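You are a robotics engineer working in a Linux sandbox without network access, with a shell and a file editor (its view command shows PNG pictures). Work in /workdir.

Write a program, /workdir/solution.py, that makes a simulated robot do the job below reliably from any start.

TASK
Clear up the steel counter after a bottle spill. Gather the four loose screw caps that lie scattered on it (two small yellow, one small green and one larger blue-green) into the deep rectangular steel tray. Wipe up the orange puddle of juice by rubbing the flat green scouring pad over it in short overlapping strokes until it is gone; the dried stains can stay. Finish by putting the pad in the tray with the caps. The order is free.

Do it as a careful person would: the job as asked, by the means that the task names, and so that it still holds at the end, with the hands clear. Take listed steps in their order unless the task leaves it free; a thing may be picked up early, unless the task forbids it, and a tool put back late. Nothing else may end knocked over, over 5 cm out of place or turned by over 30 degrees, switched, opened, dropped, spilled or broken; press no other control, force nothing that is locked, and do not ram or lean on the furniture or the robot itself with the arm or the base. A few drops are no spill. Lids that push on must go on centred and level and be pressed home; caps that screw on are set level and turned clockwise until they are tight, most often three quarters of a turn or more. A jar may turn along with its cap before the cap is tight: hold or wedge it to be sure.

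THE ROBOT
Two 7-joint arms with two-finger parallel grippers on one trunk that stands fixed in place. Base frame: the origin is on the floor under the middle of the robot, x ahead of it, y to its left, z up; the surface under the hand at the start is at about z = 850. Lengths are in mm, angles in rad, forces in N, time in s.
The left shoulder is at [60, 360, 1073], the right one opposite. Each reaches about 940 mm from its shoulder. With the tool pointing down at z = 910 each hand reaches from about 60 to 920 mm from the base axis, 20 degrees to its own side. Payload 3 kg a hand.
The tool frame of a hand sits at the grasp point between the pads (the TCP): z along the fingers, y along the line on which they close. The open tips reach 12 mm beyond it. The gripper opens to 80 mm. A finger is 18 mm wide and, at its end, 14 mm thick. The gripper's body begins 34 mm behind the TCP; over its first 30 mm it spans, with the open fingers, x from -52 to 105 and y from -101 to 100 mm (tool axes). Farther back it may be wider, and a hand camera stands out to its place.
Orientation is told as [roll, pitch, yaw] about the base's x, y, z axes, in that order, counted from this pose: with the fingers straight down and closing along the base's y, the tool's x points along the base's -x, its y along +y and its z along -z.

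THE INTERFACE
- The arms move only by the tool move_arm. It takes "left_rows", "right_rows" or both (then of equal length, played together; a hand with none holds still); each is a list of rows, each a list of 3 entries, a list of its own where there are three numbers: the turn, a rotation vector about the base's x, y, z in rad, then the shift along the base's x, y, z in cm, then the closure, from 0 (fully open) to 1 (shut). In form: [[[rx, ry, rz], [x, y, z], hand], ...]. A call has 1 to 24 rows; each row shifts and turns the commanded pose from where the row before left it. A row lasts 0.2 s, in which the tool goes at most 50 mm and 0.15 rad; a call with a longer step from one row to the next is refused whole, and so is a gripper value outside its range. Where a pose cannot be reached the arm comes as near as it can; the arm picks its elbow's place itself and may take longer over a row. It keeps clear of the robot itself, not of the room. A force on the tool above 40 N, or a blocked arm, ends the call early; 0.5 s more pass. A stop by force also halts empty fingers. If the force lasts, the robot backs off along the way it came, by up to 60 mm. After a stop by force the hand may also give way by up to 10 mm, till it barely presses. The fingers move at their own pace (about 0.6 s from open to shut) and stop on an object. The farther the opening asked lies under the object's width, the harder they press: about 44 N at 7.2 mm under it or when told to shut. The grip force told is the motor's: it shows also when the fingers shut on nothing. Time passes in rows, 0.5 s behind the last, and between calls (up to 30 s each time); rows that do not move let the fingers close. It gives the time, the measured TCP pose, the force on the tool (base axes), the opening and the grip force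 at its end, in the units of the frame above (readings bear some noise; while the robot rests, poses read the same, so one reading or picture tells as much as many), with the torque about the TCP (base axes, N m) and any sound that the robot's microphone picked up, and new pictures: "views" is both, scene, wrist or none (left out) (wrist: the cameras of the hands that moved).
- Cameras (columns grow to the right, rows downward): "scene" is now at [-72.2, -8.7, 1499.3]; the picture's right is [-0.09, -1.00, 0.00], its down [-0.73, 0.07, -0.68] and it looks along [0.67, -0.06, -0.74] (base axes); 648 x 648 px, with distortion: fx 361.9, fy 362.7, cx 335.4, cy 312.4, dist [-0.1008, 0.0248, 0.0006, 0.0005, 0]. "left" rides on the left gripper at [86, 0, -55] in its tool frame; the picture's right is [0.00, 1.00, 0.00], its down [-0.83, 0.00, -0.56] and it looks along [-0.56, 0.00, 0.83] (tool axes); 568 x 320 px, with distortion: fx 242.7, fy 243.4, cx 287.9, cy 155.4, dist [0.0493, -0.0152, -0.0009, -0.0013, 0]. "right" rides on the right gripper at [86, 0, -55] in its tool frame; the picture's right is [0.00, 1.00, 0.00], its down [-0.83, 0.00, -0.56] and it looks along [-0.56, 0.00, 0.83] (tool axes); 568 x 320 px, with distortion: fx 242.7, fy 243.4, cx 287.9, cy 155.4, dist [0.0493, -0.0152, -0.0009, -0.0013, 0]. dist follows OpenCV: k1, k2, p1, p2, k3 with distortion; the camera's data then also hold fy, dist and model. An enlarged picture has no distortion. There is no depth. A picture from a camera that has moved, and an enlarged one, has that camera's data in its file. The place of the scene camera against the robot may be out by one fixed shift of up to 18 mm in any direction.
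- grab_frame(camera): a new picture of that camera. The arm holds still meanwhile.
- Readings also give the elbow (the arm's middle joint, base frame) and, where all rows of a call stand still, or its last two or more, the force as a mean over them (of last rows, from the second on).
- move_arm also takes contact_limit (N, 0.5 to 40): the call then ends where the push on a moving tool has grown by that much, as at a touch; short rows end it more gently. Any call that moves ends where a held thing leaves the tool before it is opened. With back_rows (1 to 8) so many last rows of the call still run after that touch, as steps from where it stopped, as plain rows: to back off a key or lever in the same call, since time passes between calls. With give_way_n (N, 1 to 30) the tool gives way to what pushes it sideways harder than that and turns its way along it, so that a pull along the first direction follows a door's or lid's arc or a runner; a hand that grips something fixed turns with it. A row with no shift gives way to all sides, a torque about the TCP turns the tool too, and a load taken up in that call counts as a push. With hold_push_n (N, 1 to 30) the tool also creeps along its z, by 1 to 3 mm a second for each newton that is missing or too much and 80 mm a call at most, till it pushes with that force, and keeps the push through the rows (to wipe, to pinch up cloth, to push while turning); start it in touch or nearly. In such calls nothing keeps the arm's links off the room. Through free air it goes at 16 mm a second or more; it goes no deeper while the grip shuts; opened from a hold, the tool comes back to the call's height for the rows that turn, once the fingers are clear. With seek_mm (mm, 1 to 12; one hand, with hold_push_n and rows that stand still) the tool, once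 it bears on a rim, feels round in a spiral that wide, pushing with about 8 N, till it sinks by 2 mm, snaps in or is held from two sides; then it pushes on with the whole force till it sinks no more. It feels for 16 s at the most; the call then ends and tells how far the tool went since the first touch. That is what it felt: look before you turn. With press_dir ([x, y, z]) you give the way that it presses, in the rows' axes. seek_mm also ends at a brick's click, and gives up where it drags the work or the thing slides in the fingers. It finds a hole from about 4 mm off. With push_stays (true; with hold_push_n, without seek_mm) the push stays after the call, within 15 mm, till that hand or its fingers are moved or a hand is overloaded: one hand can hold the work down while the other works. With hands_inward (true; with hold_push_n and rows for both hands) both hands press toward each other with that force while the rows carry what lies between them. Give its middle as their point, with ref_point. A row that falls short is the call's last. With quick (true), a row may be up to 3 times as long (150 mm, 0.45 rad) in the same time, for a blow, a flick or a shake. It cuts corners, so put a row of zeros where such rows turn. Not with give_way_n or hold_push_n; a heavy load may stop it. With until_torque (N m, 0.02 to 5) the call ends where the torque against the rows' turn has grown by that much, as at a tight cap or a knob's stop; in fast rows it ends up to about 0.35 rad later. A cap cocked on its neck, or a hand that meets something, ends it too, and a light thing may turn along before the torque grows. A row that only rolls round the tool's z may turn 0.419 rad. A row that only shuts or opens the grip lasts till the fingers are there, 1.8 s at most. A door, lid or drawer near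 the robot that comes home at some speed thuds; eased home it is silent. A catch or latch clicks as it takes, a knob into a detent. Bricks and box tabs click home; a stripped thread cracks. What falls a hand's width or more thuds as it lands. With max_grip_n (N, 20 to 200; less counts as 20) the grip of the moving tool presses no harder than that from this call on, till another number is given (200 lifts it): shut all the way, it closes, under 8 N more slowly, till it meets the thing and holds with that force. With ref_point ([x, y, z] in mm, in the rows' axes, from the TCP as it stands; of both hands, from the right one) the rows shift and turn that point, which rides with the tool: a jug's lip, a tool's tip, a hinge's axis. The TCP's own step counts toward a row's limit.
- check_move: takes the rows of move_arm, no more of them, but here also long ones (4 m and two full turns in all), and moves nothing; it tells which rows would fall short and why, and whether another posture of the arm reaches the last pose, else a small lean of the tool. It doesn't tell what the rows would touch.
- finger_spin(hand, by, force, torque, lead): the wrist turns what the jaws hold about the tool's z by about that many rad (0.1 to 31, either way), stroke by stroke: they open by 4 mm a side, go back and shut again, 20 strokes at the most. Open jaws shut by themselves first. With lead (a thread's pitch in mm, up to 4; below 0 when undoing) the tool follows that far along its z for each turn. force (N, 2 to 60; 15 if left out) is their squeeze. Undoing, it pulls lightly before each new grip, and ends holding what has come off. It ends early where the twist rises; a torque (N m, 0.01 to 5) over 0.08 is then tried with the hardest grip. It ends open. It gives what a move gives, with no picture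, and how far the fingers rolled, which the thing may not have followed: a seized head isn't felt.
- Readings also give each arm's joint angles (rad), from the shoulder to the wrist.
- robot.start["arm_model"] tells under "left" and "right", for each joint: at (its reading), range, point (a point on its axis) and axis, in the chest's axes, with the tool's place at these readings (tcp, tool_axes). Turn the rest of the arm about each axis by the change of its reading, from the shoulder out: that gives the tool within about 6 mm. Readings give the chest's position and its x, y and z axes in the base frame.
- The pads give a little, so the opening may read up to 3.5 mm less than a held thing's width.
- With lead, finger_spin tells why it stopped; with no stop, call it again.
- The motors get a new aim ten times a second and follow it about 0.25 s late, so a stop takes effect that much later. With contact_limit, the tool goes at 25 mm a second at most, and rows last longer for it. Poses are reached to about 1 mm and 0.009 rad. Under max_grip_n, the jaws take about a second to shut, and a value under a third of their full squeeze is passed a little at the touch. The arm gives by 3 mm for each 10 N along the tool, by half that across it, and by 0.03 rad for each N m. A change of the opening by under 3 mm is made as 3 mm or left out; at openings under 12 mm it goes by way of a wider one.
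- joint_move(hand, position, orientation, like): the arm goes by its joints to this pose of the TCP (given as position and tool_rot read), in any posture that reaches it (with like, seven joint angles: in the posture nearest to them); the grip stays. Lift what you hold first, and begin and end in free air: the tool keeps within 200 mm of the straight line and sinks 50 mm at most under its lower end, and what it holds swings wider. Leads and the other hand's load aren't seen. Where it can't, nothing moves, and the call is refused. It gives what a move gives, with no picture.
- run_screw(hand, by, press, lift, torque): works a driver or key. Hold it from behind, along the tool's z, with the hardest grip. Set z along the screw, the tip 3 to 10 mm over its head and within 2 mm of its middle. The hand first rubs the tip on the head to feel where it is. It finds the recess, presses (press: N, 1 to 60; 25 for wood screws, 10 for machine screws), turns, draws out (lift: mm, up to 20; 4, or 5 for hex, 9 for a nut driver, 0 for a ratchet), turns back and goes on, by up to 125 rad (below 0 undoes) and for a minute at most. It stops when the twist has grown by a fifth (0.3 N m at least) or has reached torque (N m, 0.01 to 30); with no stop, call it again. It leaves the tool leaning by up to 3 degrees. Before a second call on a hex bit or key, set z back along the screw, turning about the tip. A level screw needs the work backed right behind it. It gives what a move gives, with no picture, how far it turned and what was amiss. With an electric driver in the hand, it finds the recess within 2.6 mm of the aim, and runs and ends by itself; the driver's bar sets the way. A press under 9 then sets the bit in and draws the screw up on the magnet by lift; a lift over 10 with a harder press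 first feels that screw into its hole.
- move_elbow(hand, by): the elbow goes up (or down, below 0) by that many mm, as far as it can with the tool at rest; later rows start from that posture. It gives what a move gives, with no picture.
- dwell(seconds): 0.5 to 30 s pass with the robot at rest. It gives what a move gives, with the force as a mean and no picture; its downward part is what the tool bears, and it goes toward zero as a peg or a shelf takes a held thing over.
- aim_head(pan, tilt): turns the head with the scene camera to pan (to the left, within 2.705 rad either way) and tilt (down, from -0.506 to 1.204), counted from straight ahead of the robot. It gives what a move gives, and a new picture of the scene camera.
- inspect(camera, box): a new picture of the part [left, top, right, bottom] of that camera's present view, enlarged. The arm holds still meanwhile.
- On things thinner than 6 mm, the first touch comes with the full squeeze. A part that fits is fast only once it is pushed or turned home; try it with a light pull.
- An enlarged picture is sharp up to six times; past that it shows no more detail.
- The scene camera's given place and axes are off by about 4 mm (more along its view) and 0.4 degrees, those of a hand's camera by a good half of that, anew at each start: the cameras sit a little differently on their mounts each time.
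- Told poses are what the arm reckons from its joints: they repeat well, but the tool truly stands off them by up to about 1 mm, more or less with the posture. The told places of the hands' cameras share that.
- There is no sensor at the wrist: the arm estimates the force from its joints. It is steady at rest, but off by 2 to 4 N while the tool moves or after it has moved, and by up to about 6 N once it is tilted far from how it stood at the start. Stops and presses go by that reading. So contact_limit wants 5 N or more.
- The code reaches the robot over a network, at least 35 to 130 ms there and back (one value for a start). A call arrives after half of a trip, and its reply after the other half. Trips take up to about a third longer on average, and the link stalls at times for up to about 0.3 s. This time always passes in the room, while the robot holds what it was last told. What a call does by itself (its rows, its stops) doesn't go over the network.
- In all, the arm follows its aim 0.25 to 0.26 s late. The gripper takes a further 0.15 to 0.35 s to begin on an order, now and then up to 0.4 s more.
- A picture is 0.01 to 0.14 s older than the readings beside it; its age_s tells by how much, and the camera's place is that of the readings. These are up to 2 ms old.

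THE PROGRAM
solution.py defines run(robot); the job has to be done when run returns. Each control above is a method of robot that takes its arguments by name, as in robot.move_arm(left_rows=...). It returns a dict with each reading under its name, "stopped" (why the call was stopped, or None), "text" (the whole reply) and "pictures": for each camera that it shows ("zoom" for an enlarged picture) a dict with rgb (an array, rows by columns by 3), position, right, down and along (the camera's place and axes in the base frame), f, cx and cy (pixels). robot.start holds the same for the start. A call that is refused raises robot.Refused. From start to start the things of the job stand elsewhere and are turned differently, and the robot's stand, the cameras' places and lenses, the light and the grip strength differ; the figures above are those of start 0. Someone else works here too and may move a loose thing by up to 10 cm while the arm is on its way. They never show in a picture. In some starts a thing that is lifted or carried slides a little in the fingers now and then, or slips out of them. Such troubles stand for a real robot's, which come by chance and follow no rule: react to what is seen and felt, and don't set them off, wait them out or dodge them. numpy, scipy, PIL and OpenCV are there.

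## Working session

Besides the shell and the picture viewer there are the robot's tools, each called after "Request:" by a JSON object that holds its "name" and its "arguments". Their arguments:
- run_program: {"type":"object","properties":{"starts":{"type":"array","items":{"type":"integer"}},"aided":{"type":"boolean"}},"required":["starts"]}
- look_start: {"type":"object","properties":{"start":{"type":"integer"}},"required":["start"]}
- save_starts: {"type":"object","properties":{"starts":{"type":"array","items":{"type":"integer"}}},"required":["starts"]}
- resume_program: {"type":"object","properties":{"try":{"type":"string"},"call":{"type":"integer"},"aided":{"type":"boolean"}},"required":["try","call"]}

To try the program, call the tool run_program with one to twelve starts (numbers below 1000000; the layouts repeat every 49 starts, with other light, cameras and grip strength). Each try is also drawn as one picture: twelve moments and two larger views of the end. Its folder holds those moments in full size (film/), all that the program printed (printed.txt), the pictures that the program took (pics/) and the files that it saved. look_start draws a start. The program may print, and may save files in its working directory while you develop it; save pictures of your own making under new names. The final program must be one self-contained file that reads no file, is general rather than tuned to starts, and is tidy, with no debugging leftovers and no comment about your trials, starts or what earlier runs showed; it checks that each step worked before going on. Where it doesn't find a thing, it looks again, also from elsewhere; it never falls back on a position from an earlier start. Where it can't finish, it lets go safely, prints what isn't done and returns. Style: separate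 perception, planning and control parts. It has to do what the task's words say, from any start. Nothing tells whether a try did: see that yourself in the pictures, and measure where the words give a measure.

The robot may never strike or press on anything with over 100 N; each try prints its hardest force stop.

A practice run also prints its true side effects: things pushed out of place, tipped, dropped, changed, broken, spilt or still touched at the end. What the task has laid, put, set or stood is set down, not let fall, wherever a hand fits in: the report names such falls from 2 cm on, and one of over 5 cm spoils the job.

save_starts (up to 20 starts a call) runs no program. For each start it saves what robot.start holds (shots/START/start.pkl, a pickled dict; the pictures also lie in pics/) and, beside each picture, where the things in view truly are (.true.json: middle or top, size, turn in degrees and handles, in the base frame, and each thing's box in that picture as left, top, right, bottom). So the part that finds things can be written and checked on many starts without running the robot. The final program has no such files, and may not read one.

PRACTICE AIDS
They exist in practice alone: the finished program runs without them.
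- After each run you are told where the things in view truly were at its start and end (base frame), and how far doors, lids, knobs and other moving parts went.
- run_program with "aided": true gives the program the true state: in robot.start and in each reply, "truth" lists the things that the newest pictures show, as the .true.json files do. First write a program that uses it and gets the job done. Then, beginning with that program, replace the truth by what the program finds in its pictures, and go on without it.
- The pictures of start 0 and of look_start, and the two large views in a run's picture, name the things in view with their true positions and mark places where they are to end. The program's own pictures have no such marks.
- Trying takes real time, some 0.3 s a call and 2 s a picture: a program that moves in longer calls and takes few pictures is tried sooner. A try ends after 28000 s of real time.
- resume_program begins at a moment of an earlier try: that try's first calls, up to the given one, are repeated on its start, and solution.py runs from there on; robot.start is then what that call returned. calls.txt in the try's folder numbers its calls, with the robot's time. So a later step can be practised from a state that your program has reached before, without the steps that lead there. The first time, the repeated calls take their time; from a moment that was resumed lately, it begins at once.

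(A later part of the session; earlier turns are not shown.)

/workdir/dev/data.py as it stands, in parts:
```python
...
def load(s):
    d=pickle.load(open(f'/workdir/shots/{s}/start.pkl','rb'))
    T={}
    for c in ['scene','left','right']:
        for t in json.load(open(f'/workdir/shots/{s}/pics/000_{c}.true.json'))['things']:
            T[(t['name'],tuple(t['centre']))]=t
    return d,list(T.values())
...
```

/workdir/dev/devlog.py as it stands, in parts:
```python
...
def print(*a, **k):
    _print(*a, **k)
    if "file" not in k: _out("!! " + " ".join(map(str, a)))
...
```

```bash
cd /workdir; head -c 29000 src/p3_control.py
```

```text
# ---------------------------------------------------------------------------- control

FAST, STEADY, SLOW, GUARDED, CREEP = 45.0, 25.0, 10.0, 7.5, 3.6   # mm per row
CREEP_LENGTH = 21.0
ROW_TURN = 0.13
ROWS_PER_CALL = 24
TOUCH_N = 8.0
TRAY_PUSH_N = 18.0
LEAST_GRIP_N = 5.0
CAP_GRIP_N = 25.0
PAD_GRIP_N = 200.0
PINCH_PUSH_N = (11.0, 13.0, 16.0, 19.0)
SPREAD_PUSH_N = 12.0
WIPE_PUSH_N = 9.0
WIPE_STEP = 15.0
WIPE_PASSES = 4
LOOK_OPENING = 14.0
JUICE_SPECK = 20          # mm2 of tint that may be mere grain
MAX_SCENE_SHIFT = 45.0
PRISE_TILTS = (0.16, -0.16, 0.16, -0.16)
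ATTEMPTS = 8
ROUNDS = 2
HEAD_AIMS = ((-0.1, 0.85), (-0.45, 0.8), (0.3, 0.8))


class StepFailed(Exception):
    """A step did not do what it was meant to; the job looks again and retries."""


class Arm:
    """One arm: its readings, its moves and what it carries."""

    def __init__(self, rig, side):
        self.rig, self.side = rig, side
        start = rig.robot.start
        shoulder = np.add(start["chest position"], start["arm_model"][side]["point"][0])
        self.reach = Reach(shoulder, 1.0 if side == "left" else -1.0)
        self.closure = 1 - self.opening / FULL_OPENING
        self.yaw_hint = 0.0
        self.load = None
        self.picked_at = None

    def reading(self, name):
        return np.array(self.rig.readings[f"{self.side}_{name}"], float)

    @property
    def opening(self):
        return float(self.reading("gripper_width"))

    @property
    def axes(self):
        return Rotation.from_euler("xyz", self.reading("tool_rot")).as_matrix() @ FINGERS_DOWN

    @property
    def pose(self):
        _, pitch, yaw = self.reading("tool_rot")
        return Pose(self.reading("position"), self.yaw_hint + wrap(yaw - self.yaw_hint), -pitch)

    @property
    def holds_load(self):
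        """Whether the jaws press on something as wide as what they are meant to hold."""
        if self.reading("grip_force") < LEAST_GRIP_N:
            return False
        if isinstance(self.load, Cap):
            return 0.5 * self.load.kind.height < self.opening < 2 * self.load.kind.radius + 6
        return self.load is not None and 1.5 < self.opening < 4 * PAD_THICKNESS

    def check_load(self):
        if not self.holds_load:
            raise StepFailed(f"the {self.side} hand does not hold its load")

    def set_opening(self, opening):
        """The opening that the next rows ask for."""
        self.closure = 1 - min(opening, FULL_OPENING) / FULL_OPENING

    def rows(self, legs):
        """Rows along straight legs, each a pose and the step per row."""
        rows, last, axes = [], self.pose, self.axes
        for pose, step in legs:
            turn = math.hypot(pose.yaw - last.yaw, pose.lean - last.lean)
            shift = pose.position - last.position
            count = max(1, math.ceil(np.linalg.norm(shift) / step), math.ceil(turn / ROW_TURN))
            for share in np.arange(1, count + 1) / count:
                between = tool_axes(last.yaw + share * (pose.yaw - last.yaw),
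                                    last.lean + share * (pose.lean - last.lean))
                turn_vector = Rotation.from_matrix(between @ axes.T).as_rotvec()
                turn_vector *= min(1.0, 1.1 * ROW_TURN / max(np.linalg.norm(turn_vector), 1e-9))
                rows.append([turn_vector.tolist(), (shift / count / 10).tolist(), self.closure])
                axes = Rotation.from_rotvec(turn_vector).as_matrix() @ axes
            last = pose
        return rows

    def still_rows(self, count):
        return [[[0.0] * 3, [0.0] * 3, self.closure]] * count

    def move(self, legs, **options):
        """Follow the legs; the hand must end at the last pose."""
        stopped = self.rig.play({self: self.rows(legs)}, **options)
        if stopped or distance(self.pose.position, legs[-1][0].position) > 15:
            raise StepFailed(f"the {self.side} hand did not arrive ({stopped or 'out of reach'})")

    def feel_to(self, pose):
        """Move until pose or a light touch, slowly at the end; gives how far above pose it ends."""
        legs = [(pose, CREEP)]
        back = self.pose.position - pose.position
        if np.linalg.norm(back) > 2 * CREEP_LENGTH:
            nearly = pose.position + CREEP_LENGTH * back / np.linalg.norm(back)
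            legs.insert(0, (replace(pose, position=nearly), GUARDED))
        self.rig.play({self: self.rows(legs)}, contact_limit=TOUCH_N)
        return self.pose.position[2] - pose.position[2]

    def grip(self, opening, rows=2, **options):
        self.set_opening(opening)
        self.rig.play({self: self.still_rows(rows)}, **options)

    def take(self, load, place):
        self.load, self.picked_at = load, place
        self.check_load()

    def release(self):
        self.grip(FULL_OPENING if isinstance(self.load, Pad) else self.opening + CAP_GAP + 1)
        self.load = None

    def prise(self, tilt, depth):
        """Tilt the hand sideways and sink by depth at the most, until it touches."""
        tilting = [(self.axes[:, 0] * tilt / 2).tolist(), [0.0] * 3, self.closure]
        sinking = [[0.0] * 3, [0.0, 0.0, -CREEP / 10], self.closure]
        rows = [tilting] * 2 + [sinking] * round(depth / CREEP)
        self.rig.play({self: rows}, contact_limit=TOUCH_N)

    def occluders(self, own_camera):
        """Point clouds whose hulls cover the parts of this arm that a camera may see."""
        pose, half = self.pose, self.opening / 2
        finger = np.concatenate([box_points([-13, 13], [half - 4, half + 20], [15, -5]),
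                                 box_points([-13, 13], [half + 6, half + 32], [-34])])
        parts = [finger, finger * [1, -1, 1]]
        if isinstance(self.load, Pad):
            parts.append(box_points([-70, 70], [-52, 52], [32, -8]))
        elif self.load is not None:
            parts.append(box_points([-half - 5, half + 5], [-half, half], [18, -12]))
        if own_camera:
            return [pose.to_base(part) for part in parts]
        parts += [box_points([-35, 35], [-104, 104], [-34, -100]),
                  box_points([-52, 105], [-22, 22], [-34, -100])]
        ball = box_points([-60, 60], [-60, 60], [-60, 60])
        joints = [self.reach.shoulder, self.reading("elbow"),
                  *pose.to_base([[0, 0, -WRIST_LENGTH], [0, 0, -150.0]])]
        links = [np.concatenate([a + ball, b + ball]) for a, b in zip(joints, joints[1:])]
        return [pose.to_base(part) for part in parts] + links


class Rig:
    """The robot: plays rows, and keeps the newest readings and pictures."""

    def __init__(self, robot):
        self.robot = robot
        self.readings = dict(robot.start)
        self.pictures = robot.start["pictures"]
        self.tints = {camera: colour_cast(picture) for camera, picture in self.pictures.items()}
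        self.arms = [Arm(self, "left"), Arm(self, "right")]
        self.scene_shift = np.zeros(3)

    def call(self, control, **arguments):
        try:
            return getattr(self.robot, control)(**arguments)
        except self.robot.Refused as refusal:
            raise StepFailed(f"{control} was refused ({refusal})") from refusal

    def play(self, rows_by_arm, views=None, **options):
        """Play the arms' rows together; gives the reason if they were stopped."""
        count = max(len(rows) for rows in rows_by_arm.values())
        padded = {arm: rows + arm.still_rows(count - len(rows))
                  for arm, rows in rows_by_arm.items()}
        for first in range(0, count, ROWS_PER_CALL):
            last = first + ROWS_PER_CALL
            arguments = {f"{arm.side}_rows": rows[first:last] for arm, rows in padded.items()}
            if views and last >= count:
                arguments["views"] = views
            reply = self.call("move_arm", **arguments, **options)
            self.readings.update(reply)
            self.pictures = reply.get("pictures") or {}
            for arm, rows in padded.items():
                arm.yaw_hint += sum(row[0][2] for row in rows[first:last]) / 2
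                arm.yaw_hint = arm.pose.yaw
                log_move(self, arm, reply, options)
            if reply["stopped"]:
                return reply["stopped"]
        return None

    def aim_head(self, pan, tilt):
        self.pictures = self.call("aim_head", pan=pan, tilt=tilt)["pictures"]

    def correct_scene(self, offset):
        """Shift the scene camera's given place by offset, if that is plausible; gives the shift."""
        shift = at_height(offset, 0.0)
        if np.linalg.norm(self.scene_shift + shift) > MAX_SCENE_SHIFT:
            return np.zeros(3)
        self.scene_shift += shift
        return shift

    def view(self, camera):
        """The camera's view as things now stand."""
        if camera not in self.pictures:
            self.pictures = {**self.pictures, **self.call("grab_frame", camera=camera)["pictures"]}
        return self._view(self.pictures[camera], camera)

    def scene_close_up(self, xy, half):
        """An enlarged view from the scene camera of the counter round xy."""
        scene = self.view("scene")
        square = box_points([-half, half], [-half, half], [0])
        corners = scene.project(at_height(xy, COUNTER_Z) + square)
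        size = np.array(scene.clear.shape[::-1])
        box = [*np.clip(corners.min(0), 0, size - 20), *np.clip(corners.max(0), 20, size)]
        reply = self.call("inspect", camera="scene", box=[int(edge) for edge in box])
        return self._view(reply["pictures"]["zoom"], "scene")

    def _view(self, picture, camera):
        if camera == "scene":
            picture = {**picture, "position": picture["position"] + self.scene_shift}
        hidden = [cloud for arm in self.arms for cloud in arm.occluders(arm.side == camera)]
        return View(picture, self.tints.get(camera), hidden)


class Job:
    """The whole job: what is known of the counter, and the steps that change it."""

    def __init__(self, robot):
        self.rig = Rig(robot)
        self.tray = self.pad = self.puddle = None
        self.tray_home = None
        self.stored, self.loose, self.setbacks = [], [], []
        self.wiped = False
        self.surveyed = False
        self.failed_pinches = 0
        self.viewpoint = 0

    # Looking.

    def spot_tray(self):
        """A rough pose of the tray from the scene camera, turning the head if it has to."""
        for aim in (None,) + HEAD_AIMS:
            if aim:
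                self.rig.aim_head(*aim)
            scene = self.rig.view("scene")
            self.note_puddle(find_puddle(scene))
            tray = (self.tray and find_tray(scene, self.tray)) or find_tray(scene)
            if tray:
                self.note_tray(tray)
                return scene
        raise StepFailed("the tray is not in sight")

    def raise_hands(self):
        """Bring both hands high up, one on each side of the tray."""
        rows = {}
        for arm in self.rig.arms:
            arm.set_opening(LOOK_OPENING)
            rows[arm] = arm.rows(self.legs_to(arm, plan_look(self.tray, arm.reach, self.viewpoint)))
        self.rig.play(rows, views="both")

    def look_into_tray(self):
        """The view of a hand's camera straight down into the tray."""
        looks = {arm: plan_look_into(self.tray, arm.reach) for arm in self.rig.arms}
        arm = min(looks, key=lambda arm: arm.reach.stretch(looks[arm]))
        self.make_way(arm, self.tray.xy)
        arm.set_opening(FULL_OPENING)
        arm.move(self.legs_to(arm, looks[arm]), views="wrist")
        return self.rig.view(arm.side)

    def survey(self):
        """Find everything anew: from both sides of the tray, from the head and from above."""
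        if self.tray is None:
            self.spot_tray()
        self.raise_hands()
        sides = [self.rig.view(arm.side) for arm in self.rig.arms]
        scene = self.spot_tray()
        above = self.look_into_tray()
        tray = find_tray(above, self.tray)
        if tray:
            scene.position += self.rig.correct_scene(tray.xy - self.tray.xy)
            self.note_tray(tray)
        views = sides + [scene, above]
        self.note_caps(sort_caps([above], self.tray)[0], sort_caps(views, self.tray)[1])
        self.pad = max(filter(None, map(find_pad, views)), key=lambda pad: pad.fit, default=None)
        for view in sides + [scene]:
            self.note_puddle(find_puddle(view))
        self.surveyed = True
        log("survey", self.tray, "stored", self.stored, "loose", self.loose, self.pad, self.puddle and self.puddle.xy, self.rig.scene_shift)

    def follow_tray(self):
        """Check the tray with the scene camera; tells whether it has been moved."""
        moved = find_moved_tray(self.rig.view("scene"), self.tray)
        if moved:
            log("TRAY MOVED", moved)
            self.note_tray(moved)
        return moved is not None

    def note_tray(self, tray):
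        """The caps in the tray go along with it."""
        if self.tray:
            tray = replace(tray, yaw=self.tray.yaw + wrap(tray.yaw - self.tray.yaw, math.pi))
            self.stored = [replace(cap, xy=tray.to_base(self.tray.to_local(cap.xy)))
                           for cap in self.stored]
        self.tray = tray

    def note_caps(self, in_tray, loose):
        """A cap that was set in the tray counts as there, unless two cameras see it outside."""
        stored = []
        for kind in CAP_KINDS:
            inside = max(of_kind(in_tray, kind), of_kind(self.stored, kind), key=len)
            outside = sum(cap.sightings > 1 for cap in of_kind(loose, kind))
            stored += inside[:max(kind.count - outside, 0)]
        self.stored, self.loose = stored, loose

    def note_puddle(self, puddle):
        """Keep the newest sight of the puddle that shows about all of it."""
        known = self.puddle
        if puddle and (known is None or (distance(puddle.xy, known.xy) < 60
                                         and puddle.area > 0.85 * known.area)):
            self.puddle = puddle

    def lacking(self, kind):
        return kind.count - len(of_kind(self.stored, kind))

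    @property
    def pad_stored(self):
        return bool(self.pad and self.tray and self.tray.holds(self.pad.xy))

    # Moving about.

    def way_up(self, pose, z=TRAVEL_Z):
        """The pose at height z by which a hand leaves pose, or comes to it."""
        return pose.at_z(z) if self.tray.holds(pose.position[:2]) else pose.backed_to(z)

    def legs_to(self, arm, pose, travel_z=TRAVEL_Z):
        """Up over the tray's rim if the hand is lower than that, then straight to pose."""
        if arm.pose.position[2] < travel_z - 15:
            return [(self.way_up(arm.pose, travel_z), STEADY), (pose, FAST)]
        return [(pose, FAST)]

    def make_way(self, worker, work_xy):
        """Take the other arm out of the worker's way."""
        other = next(arm for arm in self.rig.arms if arm is not worker)
        waiting = plan_waiting(self.tray, other.reach, work_xy)
        if distance(other.pose.position, waiting.position) > 60:
            other.move(self.legs_to(other, waiting))

    def choose_arm(self, xy, plan):
        """The arm for a thing at xy, and its plan; the one on that side of the tray comes first."""
        to_left = xy[1] - self.tray.xy[1]
        for arm in sorted(self.rig.arms, key=lambda arm: -arm.reach.outward * to_left):
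            pose = arm.load is None and plan(arm.reach)
            if pose and reaches_tray(self.tray, arm.reach):
                self.make_way(arm, xy)
                return arm, pose
        raise StepFailed("neither hand can take the thing where it lies")

    def lay_in_tray(self, arm, plan, travel_z):
        """Carry the load over the tray and lower it until it rests there."""
        self.make_way(arm, self.tray.xy)
        for _ in range(3):
            rest = plan()
            if rest is None:
                raise StepFailed("no place in the tray is within reach")
            log("rest", rest, room_within(rest, self.tray), arm.reach.stretch(rest))
            arm.move(self.legs_to(arm, rest.at_z(travel_z), travel_z), views="both")
            arm.check_load()
            if self.follow_tray():
                continue
            short = arm.feel_to(rest)
            arm.check_load()
            if short < 40:
                return rest
            arm.move([(arm.pose.at_z(travel_z), STEADY)])
        raise StepFailed("the way into the tray is not clear")

    def put_back(self, arm):
        """Set the load down where it was picked up, or else right where the hand is."""
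        try:
            above = self.way_up(arm.picked_at, PAD_TRAVEL_Z)
            arm.move(self.legs_to(arm, above, PAD_TRAVEL_Z))
            arm.feel_to(arm.picked_at)
        except StepFailed:
            if arm.holds_load:
                arm.feel_to(arm.pose.at_z(COUNTER_Z + FINGER_REACH + 2))
        if isinstance(arm.load, Cap) and arm.holds_load:
            self.leave_cap(arm)

    def let_go(self):
        """Set down whatever a hand still holds, and draw the hands up."""
        for arm in self.rig.arms:
            if arm.load is not None:
                arm.grip(0.0, rows=4)
            if arm.holds_load:
                self.put_back(arm)
            if arm.load is not None:
                arm.release()
            if arm.pose.position[2] < TRAVEL_Z - 15:
                self.rig.play({arm: arm.rows([(self.way_up(arm.pose), SLOW)])})

    # The caps.

    def gather_caps(self):
        while any(self.lacking(kind) for kind in CAP_KINDS):
            cap = self.next_cap()
            if cap is None:
                self.viewpoint += 1
                raise StepFailed("a cap is not in sight")
            if self.trouble(cap) and self.tray.outside_by(cap.xy) < CAP_ROOM:
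                self.make_room(cap)
            self.loose = [other for other in self.loose if not cap.same_as(other)]
            self.setbacks.append(cap)
            arm = self.pick_cap(cap)
            self.setbacks.pop()
            self.store_cap(arm)

    def trouble(self, cap):
        """How often picking a cap at this place has failed."""
        return sum(cap.same_as(other) for other in self.setbacks)

    def next_cap(self):
        """Of the likeliest caps, the one that has given least trouble; then from right to left."""
        wanted = []
        for kind in CAP_KINDS:
            hopeful = [cap for cap in of_kind(self.loose, kind)
                       if self.trouble(cap) <= 2 * cap.sightings]
            hopeful.sort(key=lambda cap: (self.trouble(cap) - 2 * cap.sightings, -cap.fit))
            wanted += hopeful[:self.lacking(kind)]
        return min(wanted, key=lambda cap: (self.trouble(cap), cap.xy[1]), default=None)

    def make_room(self, cap):
        """Ease the tray a little away from a cap that lies too close to it for the hand."""
        if self.tray_home is None:
            self.tray_home = self.tray.xy
        shift = plan_tray_shift(self.tray, self.tray_home, cap.xy)
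        if shift is None:
            return
        arm, touch = self.choose_arm(
            self.tray.xy + shift, lambda reach: plan_tray_push(self.tray, shift, reach))
        clear = touch.shifted(-25 * shift / np.linalg.norm(shift))
        log("shift tray", shift, touch)
        arm.set_opening(PINCH_OPENING)
        arm.move(self.legs_to(arm, clear.at_z(TRAVEL_Z)))
        arm.move([(clear, GUARDED)], contact_limit=TOUCH_N)
        self.rig.play({arm: arm.rows([(touch.shifted(shift), CREEP)])}, contact_limit=TRAY_PUSH_N)
        arm.move([(touch, SLOW), (touch.at_z(TRAVEL_Z), STEADY)])
        self.survey()

    def sight_cap(self, arm, cap):
        """The cap as the hand's camera now sees it, wherever it lies, and the clutter round it."""
        view = self.rig.view(arm.side)
        seen = of_kind(sort_caps([view], self.tray)[1], cap.kind)
        if not seen:
            return None, []
        cap = min(seen, key=lambda other: distance(other.xy, cap.xy) - 100 * other.fit)
        return cap, coloured_spots(view, cap.xy, 110.0)

    def hover_over_cap(self, arm, cap, grasp):
        """Sight the cap from above the grasp, or failing that from higher up and further back."""
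        for pose in (grasp.backed_to(TRAVEL_Z), grasp.backed_to(LOOK_Z).shifted([-70.0, 0.0])):
            arm.move(self.legs_to(arm, pose), views="both")
            self.follow_tray()
            seen, clutter = self.sight_cap(arm, cap)
            if seen:
                return seen, clutter
        raise StepFailed(f"the {cap.kind.colour} cap is not where it was seen")

    def pick_cap(self, cap):
        """Come over the cap, find it afresh, check it on the way down, and grip it."""
        clutter = [other.xy for other in self.loose]
        arm, grasp = self.choose_arm(
            cap.xy, lambda reach: plan_cap_grasp(cap, self.tray, clutter, reach, reach.working_yaw))
        arm.set_opening(2 * (cap.kind.radius + CAP_GAP))
        name, doubted = f"the {cap.kind.colour} cap", None
        for _ in range(5):
            hover = grasp.backed_to(TRAVEL_Z)
            cap, clutter = self.hover_over_cap(arm, cap, grasp)
            grasp = plan_cap_grasp(cap, self.tray, clutter, arm.reach, grasp.yaw)
            log("hover", cap, grasp, grasp and room_beside(grasp, self.tray))
            if grasp is None:
                raise StepFailed(f"no grasp reaches {name}")
            if distance(grasp.backed_to(TRAVEL_Z).position, hover.position) > 40:
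                continue
            arm.move([(grasp.backed_to(TRAVEL_Z), STEADY)])
            near = grasp.backed_to(COUNTER_Z + cap.kind.height + FINGER_REACH + 15)
            arm.move([(near, GUARDED)], contact_limit=TOUCH_N, views="wrist")
            seen, _ = self.sight_cap(arm, cap)
            log("near", seen)
            if seen and distance(seen.xy, cap.xy) < 10:
                grasp = grasp.shifted((seen.xy - cap.xy) / 3)
            elif doubted is None or distance(doubted.xy, cap.xy) > 4:
                doubted = cap
                continue
            if arm.feel_to(grasp) > 4:
                raise StepFailed(f"the fingers met something beside {name}")
            arm.grip(0.0, max_grip_n=CAP_GRIP_N)
            arm.take(cap, grasp)
            return arm
        raise StepFailed(f"{name} does not keep its place")

    def leave_cap(self, arm):
        """Open the jaws, rise a little, and give the cap as seen lying there.

        A cap that clings to a finger is prised off against the surface under it.
        """
        held, down = arm.load, arm.pose
        arm.release()
        for tilt in PRISE_TILTS + (None,):
            arm.move([(self.way_up(down, down.position[2] + 30), STEADY)], views="wrist")
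            view = self.rig.view(arm.side)
            for cap in of_kind(find_caps(view), held.kind):
                if distance(cap.xy, down.position[:2]) < 20:
                    return cap
            if not colour_at_fingers(view, held.kind.colour, arm.pose, arm.opening):
                raise StepFailed(f"the {held.kind.colour} cap is not where it was set down")
            log("CLINGS")
            if tilt:
                arm.prise(tilt, 40.0)
        arm.load = held
        raise StepFailed(f"the {held.kind.colour} cap clings to a finger")

    def store_cap(self, arm):
        kind, grasp = arm.load.kind, arm.picked_at
        rest = self.lay_in_tray(
            arm, lambda: plan_cap_rest(kind, grasp, self.tray, self.stored, arm.reach), TRAVEL_Z)
        self.stored.append(self.leave_cap(arm))
        log("placed", self.stored[-1])
        arm.move([(rest.at_z(TRAVEL_Z), STEADY)])

    # The pad.

    def use_pad(self):
        """Wipe up the puddle with the pad, and lay the pad in the tray."""
        if self.pad is None:
            self.viewpoint += 1
            raise StepFailed("the pad is not in sight")
        if self.wiped and self.pad_stored:
            return
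        arm = self.pick_pad()
        if not self.wiped:
            self.wipe(arm)
        self.store_pad(arm)

    def pick_pad(self):
        """Come over the pad, find it afresh, check it on the way down, and pinch it."""
        pad = self.pad
        arm, pinch = self.choose_arm(
            pad.xy, lambda reach: plan_pad_pinch(pad, self.tray, reach, reach.working_yaw))
        arm.set_opening(PINCH_OPENING)
        doubted = None
        for _ in range(5):
            arm.move(self.legs_to(arm, pinch.at_z(LOOK_Z)), views="both")
            self.follow_tray()
            pad = find_pad(self.rig.view(arm.side))
            pinch = pad and plan_pad_pinch(pad, self.tray, arm.reach, pinch.yaw)
            log("pad hover", pad, pinch)
            if pinch is None:
                raise StepFailed("the pad is not where it was seen")
            if distance(pinch.position[:2], arm.pose.position[:2]) > 30:
                continue
            arm.move([(pinch.at_z(TRAVEL_Z), STEADY)])
            near = pinch.at_z(pinch.position[2] + 30)
            arm.move([(near, GUARDED)], contact_limit=TOUCH_N, views="wrist")
            still_there = pad_lies_at(self.rig.view(arm.side), pad)
            log("pad near", still_there)
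            if still_there or (doubted and distance(doubted.xy, pad.xy) < 6):
                self.pinch_pad(arm, pad, pinch)
                return arm
            doubted = pad
        raise StepFailed("the pad does not keep its place")

    def pinch_pad(self, arm, pad, pinch):
        """Press the open fingers on the pad and shut them, so that a fold rises between them."""
        push = PINCH_PUSH_N[min(self.failed_pinches, len(PINCH_PUSH_N) - 1)]
        arm.feel_to(pinch.at_z(pinch.position[2] - 2))
        arm.grip(PINCH_OPENING, rows=5, hold_push_n=push, max_grip_n=PAD_GRIP_N)
        arm.grip(0.0, rows=6, hold_push_n=push)
        self.pad = None
        self.failed_pinches += 1
        arm.take(pad, pinch)
        arm.move([(pinch.at_z(PAD_HOVER_Z + 4), SLOW)])
        arm.check_load()
        self.failed_pinches -= 1

    def carry_pad(self, arm, goal, **options):
        arm.move([(pose, STEADY) for pose in plan_pad_carry(arm.pose, goal, self.tray)], **options)
        arm.check_load()

    def wipe(self, arm):
        """Rub the pad over the puddle, and over whatever is left of it, until it is gone."""
        yaw = arm.pose.yaw
        if self.puddle is None:
            self.note_puddle(find_puddle(self.look_past_pad(arm)))
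        if self.puddle is None:
            self.viewpoint += 1
            raise StepFailed("the puddle is not in sight")
        self.make_way(arm, self.puddle.xy)
        juice = self.puddle.outline
        for _ in range(WIPE_PASSES):
            strokes = plan_strokes(juice, yaw, self.tray)
            if len(strokes) < 2:
                raise StepFailed("the tray leaves no room to wipe")
            self.rub(arm, strokes)
            aside = plan_pad_aside(self.puddle, yaw, self.tray, arm.reach)
            self.carry_pad(arm, aside, views="both")
            if not self.rig.view("scene").shows(self.puddle.xy, 45.0):
                self.look_past_pad(arm)
            juice = self.check_puddle()
            if self.wiped:
                return
        raise StepFailed("some juice is left")

    def look_past_pad(self, arm):
        """The scene camera's view with the pad lifted well out of the way."""
        away = replace(plan_look(self.tray, arm.reach), yaw=arm.pose.yaw, lean=0.0)
        arm.move(self.legs_to(arm, away), views="both")
        return self.rig.view("scene")

    def rub(self, arm, strokes):
        """Press the pad on the counter, follow the strokes, and lift it off."""
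        self.carry_pad(arm, strokes[0].at_z(PAD_HOVER_Z))
        if arm.feel_to(strokes[0]) > 20:
            raise StepFailed("the pad met something above the counter")
        arm.grip(0.0, rows=3, hold_push_n=WIPE_PUSH_N)
        level = arm.pose.position[2]
        rows = arm.rows([(pose.at_z(level), WIPE_STEP) for pose in strokes[1:]])
        stopped = self.rig.play({arm: rows}, hold_push_n=WIPE_PUSH_N)
        if stopped:
            raise StepFailed(f"the strokes were cut short ({stopped})")
        arm.move([(strokes[-1].at_z(PAD_HOVER_Z + 4), SLOW)])
        arm.check_load()

    def check_puddle(self):
        """Look closely at the puddle's place; gives the spots where juice is left."""
        view = self.rig.scene_close_up(self.puddle.xy, 110.0)
        juice = juice_left(view, self.puddle)
        log("juice left", len(juice), view.shows(self.puddle.xy, 45.0))
        self.wiped = len(juice) < JUICE_SPECK
        return juice

    def store_pad(self, arm):
        """Lay the pad in the tray; if it springs up between the fingers, spread it with a push."""
        held, yaw = arm.load, arm.pose.yaw
        for attempt in range(3):
            rest = self.lay_in_tray(
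                arm, lambda: plan_pad_rest(self.tray, self.stored, arm.reach, yaw), PAD_TRAVEL_Z)
            if attempt:
                arm.grip(0.0, ro
```

```bash
cd /workdir; tail -c +28700 src/p3_control.py; ls runs/030_start3805 runs/030_start3805/pics | head -60; tail -15 runs/030_start3805/printed.txt
```

```text
ingers, spread it with a push."""
        held, yaw = arm.load, arm.pose.yaw
        for attempt in range(3):
            rest = self.lay_in_tray(
                arm, lambda: plan_pad_rest(self.tray, self.stored, arm.reach, yaw), PAD_TRAVEL_Z)
            if attempt:
                arm.grip(0.0, rows=3, hold_push_n=SPREAD_PUSH_N)
                arm.grip(FULL_OPENING, rows=6, hold_push_n=SPREAD_PUSH_N)
            arm.release()
            arm.move([(rest.at_z(PAD_TRAVEL_Z), STEADY)], views="wrist")
            view = self.rig.view(arm.side)
            if not colour_at_fingers(view, "green", arm.pose, arm.opening):
                self.pad = find_pad(view)
                break
            log("PAD WEDGED")
            arm.grip(0.0, rows=3)
            arm.take(held, arm.picked_at)
        log("pad placed", self.pad)
        if not self.pad_stored:
            raise StepFailed("the pad does not lie in the tray")

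    # The whole.

    def final_check(self):
        """See how the counter and the tray now stand, and leave the hands clear of both."""
        self.survey()
        self.raise_hands()
        if self.puddle is not None:
            self.check_puddle()

    def undone(self):
        items = [f"a {kind.colour} cap is not in the tray"
                 for kind in CAP_KINDS if self.lacking(kind)]
        if not self.wiped:
            items.append("the puddle is not wiped up")
        if not self.pad_stored:
            items.append("the pad is not in the tray")
        return items

    def persist(self, step):
        """Do a step; after a failure let go, look again and retry."""
        for _ in range(ATTEMPTS):
            try:
                if not self.surveyed:
                    self.survey()
                step()
                return
            except StepFailed as failure:
                print(f"Looking again: {failure}.")
                self.surveyed = False
                with contextlib.suppress(StepFailed):
                    self.let_go()

    def run(self):
        for _ in range(ROUNDS):
            for step in (self.gather_caps, self.use_pad, self.final_check):
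                self.persist(step)
            if not self.undone():
                print("The caps and the pad are in the tray, and the puddle is wiped up.")
                return
        print("Not done: " + "; ".join(self.undone()) + ".")


def run(robot):
    Job(robot).run()
runs/030_start3805:
calls.txt
film
film.png
pics
printed.txt
solution.py

runs/030_start3805/pics:
000_left.json
000_left.png
000_right.json
000_right.png
000_scene.json
000_scene.png
001_left.json
001_left.png
001_right.json
001_right.png
001_scene.json
001_scene.png
002_right.json
002_right.png
003_right.json
003_right.png
003_scene.json
003_scene.png
005_right.json
005_right.png
009_right.json
009_right.png
009_scene.json
009_scene.png
013_right.json
013_right.png
015_right.json
015_right.png
015_scene.json
015_scene.png
017_right.json
017_right.png
021_right.json
021_right.png
021_scene.json
021_scene.png
025_right.json
025_right.png
029_right.json
029_right.png
029_scene.json
029_scene.png
031_right.json
031_right.png
037_right.json
037_right.png
037_scene.json
037_scene.png
043_right.json
043_right.png
045_left.json
Looking again: the left hand did not arrive (out of reach).
Looking again: the left hand did not arrive (out of reach).
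Looking again: the left hand did not arrive (out of reach).
Looking again: the left hand did not arrive (out of reach).
Looking again: the left hand did not arrive (out of reach).
Looking again: the left hand did not arrive (out of reach).
Looking again: the left hand did not arrive (out of reach).
Looking again: the left hand did not arrive (out of reach).
Looking again: the left hand did not arrive (out of reach).
Looking again: the left hand did not arrive (out of reach).
Looking again: the left hand did not arrive (out of reach).
Looking again: the left hand did not arrive (out of reach).
Looking again: the left hand did not arrive (out of reach).
Looking again: the left hand did not arrive (out of reach).
Not done: a yellow cap is not in the tray; a green cap is not in the tray; the puddle is not wiped up; the pad is not in the tray.
```

View /workdir/runs/030_start3805/film.png

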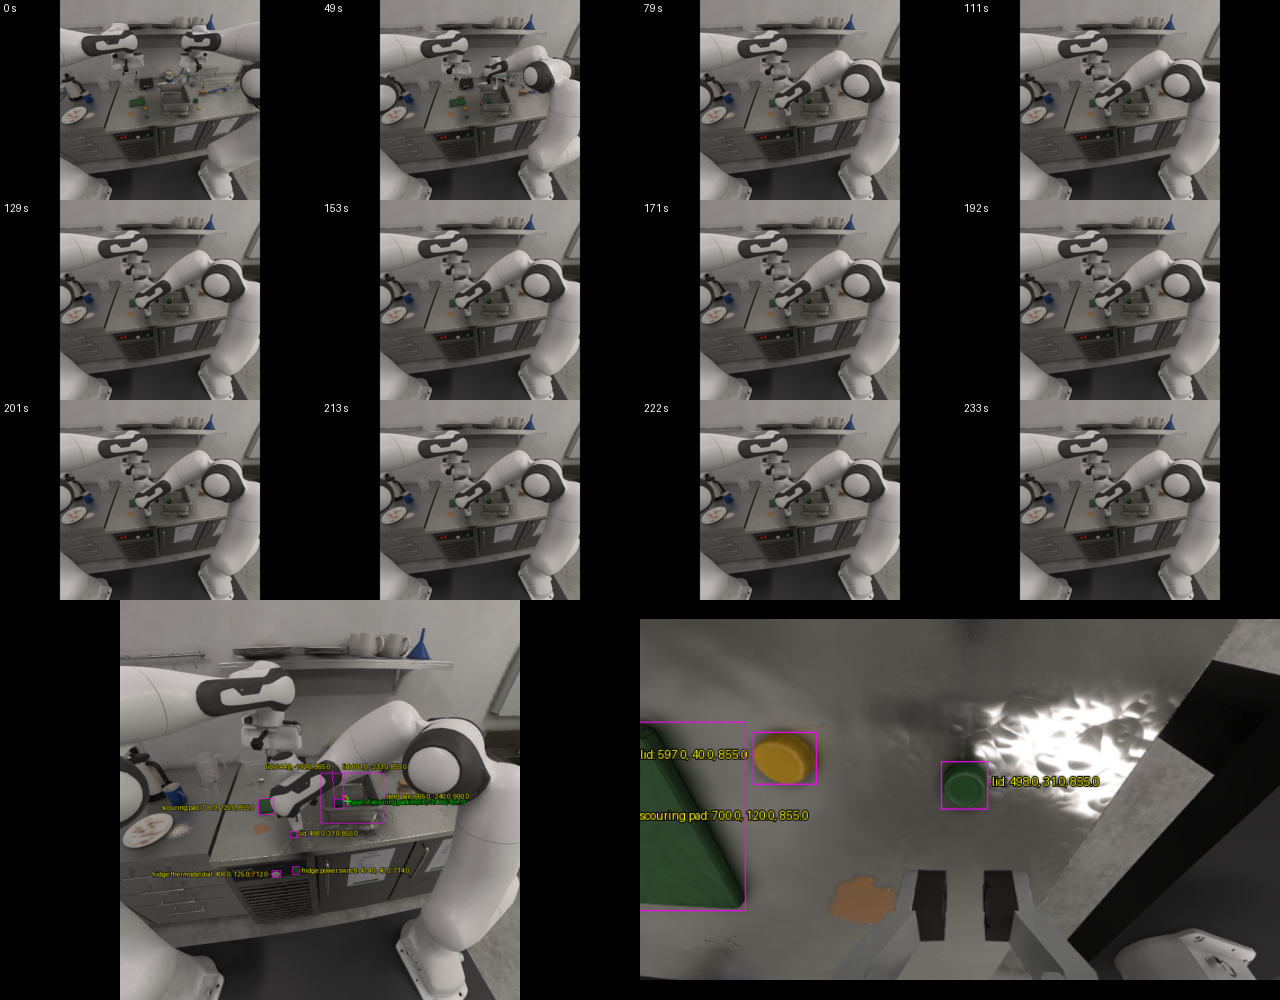

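```bash
cd /workdir; cat dev/build.sh dev/final.sh; python3 - <<'E'
import json,glob
for f in sorted(glob.glob('runs/030_start3805/pics/*_[lr]*.json'))[:40]:
    d=json.load(open(f)); print(f.split('/')[-1], d.get('position'), d.get('along'))
E
```

```text
#!/bin/bash
cd /workdir
cat src/p0_head.py src/p1_perception.py src/p2_planning.py src/p3_control.py dev/devlog.py > solution.py
[ -n "$1" ] && echo "$1" >> solution.py
python3 -m py_compile solution.py
#!/bin/bash
cd /workdir
cat src/p0_head.py src/p1_perception.py src/p2_planning.py src/p3_control.py | grep -vE '^\s+log(_move)?\(' > solution.py
python3 -m py_compile solution.py
python3 - <<'P'
import ast,re
s=open('solution.py').read(); t=ast.parse(s)
names=set()
for n in ast.walk(t):
    if isinstance(n,(ast.FunctionDef,ast.ClassDef)): names.add(n.name)
    if isinstance(n,ast.Name) and isinstance(n.ctx,ast.Store): names.add(n.id)
    if isinstance(n,ast.Attribute) and isinstance(n.ctx,ast.Store): names.add(n.attr)
    if isinstance(n,ast.arg): names.add(n.arg)
    if isinstance(n,ast.alias): names.add((n.asname or n.name).split('.')[0])
print('used once:',[n for n in names if len(re.findall(r'\b'+n+r'\b',s))<2])
print('long:',[i+1 for i,l in enumerate(s.split('\n')) if len(l)>100], 'lines',s.count('\n'))
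P
000_left.json [494.8, 104.1, 1273.5] [0.5619, -0.0008, -0.8272]
000_right.json [486.8, -331.0, 1261.2] [0.5622, -0.0028, -0.827]
001_left.json [498.6, 88.7, 1253.7] [0.3216, -0.1158, -0.9398]
001_right.json [499.3, -579.0, 1254.0] [0.3206, 0.1221, -0.9393]
002_right.json [677.2, -300.6, 1187.4] [0.009, 0.2877, -0.9577]
003_right.json [617.6, -545.3, 1049.0] [0.0539, 0.5663, -0.8225]
005_right.json [617.7, -546.6, 953.1] [0.0519, 0.5562, -0.8294]
009_right.json [636.6, -278.6, 1049.4] [0.053, 0.5633, -0.8245]
013_right.json [635.8, -279.4, 958.5] [0.0553, 0.5592, -0.8273]
015_right.json [517.2, -532.9, 1048.5] [0.0555, 0.5617, -0.8255]
017_right.json [518.2, -535.9, 941.8] [0.0547, 0.5619, -0.8254]
021_right.json [682.4, -318.0, 1050.1] [0.0522, 0.5573, -0.8287]
025_right.json [681.9, -318.5, 953.3] [0.0524, 0.5584, -0.8279]
029_right.json [516.6, -56.4, 1049.2] [-0.1439, 0.5448, -0.8261]
031_right.json [518.4, -54.3, 941.6] [-0.1394, 0.5453, -0.8265]
037_right.json [519.4, -53.9, 991.0] [-0.14, 0.538, -0.8312]
043_right.json [519.5, -54.0, 949.8] [-0.1389, 0.5456, -0.8265]
045_left.json [489.1, 91.1, 1253.9] [0.3215, -0.1197, -0.9393]
045_right.json [519.2, -54.2, 990.9] [-0.1389, 0.5447, -0.827]
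048_left.json [489.1, 91.2, 1253.8] [0.3215, -0.1197, -0.9393]
048_right.json [519.2, -54.2, 990.9] [-0.1389, 0.5448, -0.827]
051_left.json [489.1, 91.2, 1253.8] [0.3215, -0.1197, -0.9393]
051_right.json [519.2, -54.2, 990.9] [-0.1389, 0.5447, -0.827]
054_left.json [489.1, 91.2, 1253.8] [0.3215, -0.1197, -0.9393]
054_right.json [519.2, -54.2, 990.9] [-0.1389, 0.5448, -0.827]
057_left.json [489.1, 91.2, 1253.8] [0.3215, -0.1197, -0.9393]
057_right.json [519.2, -54.2, 990.9] [-0.1389, 0.5448, -0.827]
060_left.json [489.1, 91.2, 1253.8] [0.3215, -0.1197, -0.9393]
060_right.json [519.2, -54.2, 990.9] [-0.1389, 0.5448, -0.8269]
063_left.json [489.1, 91.2, 1253.8] [0.3215, -0.1197, -0.9393]
063_right.json [519.2, -54.2, 990.9] [-0.1389, 0.5448, -0.827]
066_left.json [489.1, 91.2, 1253.8] [0.3215, -0.1197, -0.9393]
066_right.json [519.2, -54.2, 990.9] [-0.1389, 0.5447, -0.827]
069_left.json [489.1, 91.2, 1253.8] [0.3215, -0.1197, -0.9393]
069_right.json [519.2, -54.2, 990.9] [-0.1389, 0.5447, -0.827]
072_left.json [489.1, 91.2, 1253.8] [0.3215, -0.1197, -0.9393]
072_right.json [519.2, -54.2, 990.9] [-0.1389, 0.5447, -0.827]
075_left.json [489.1, 91.2, 1253.8] [0.3215, -0.1197, -0.9393]
075_right.json [519.2, -54.2, 990.9] [-0.1389, 0.5448, -0.827]
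078_left.json [489.1, 91.2, 1253.8] [0.3215, -0.1197, -0.9393]
```

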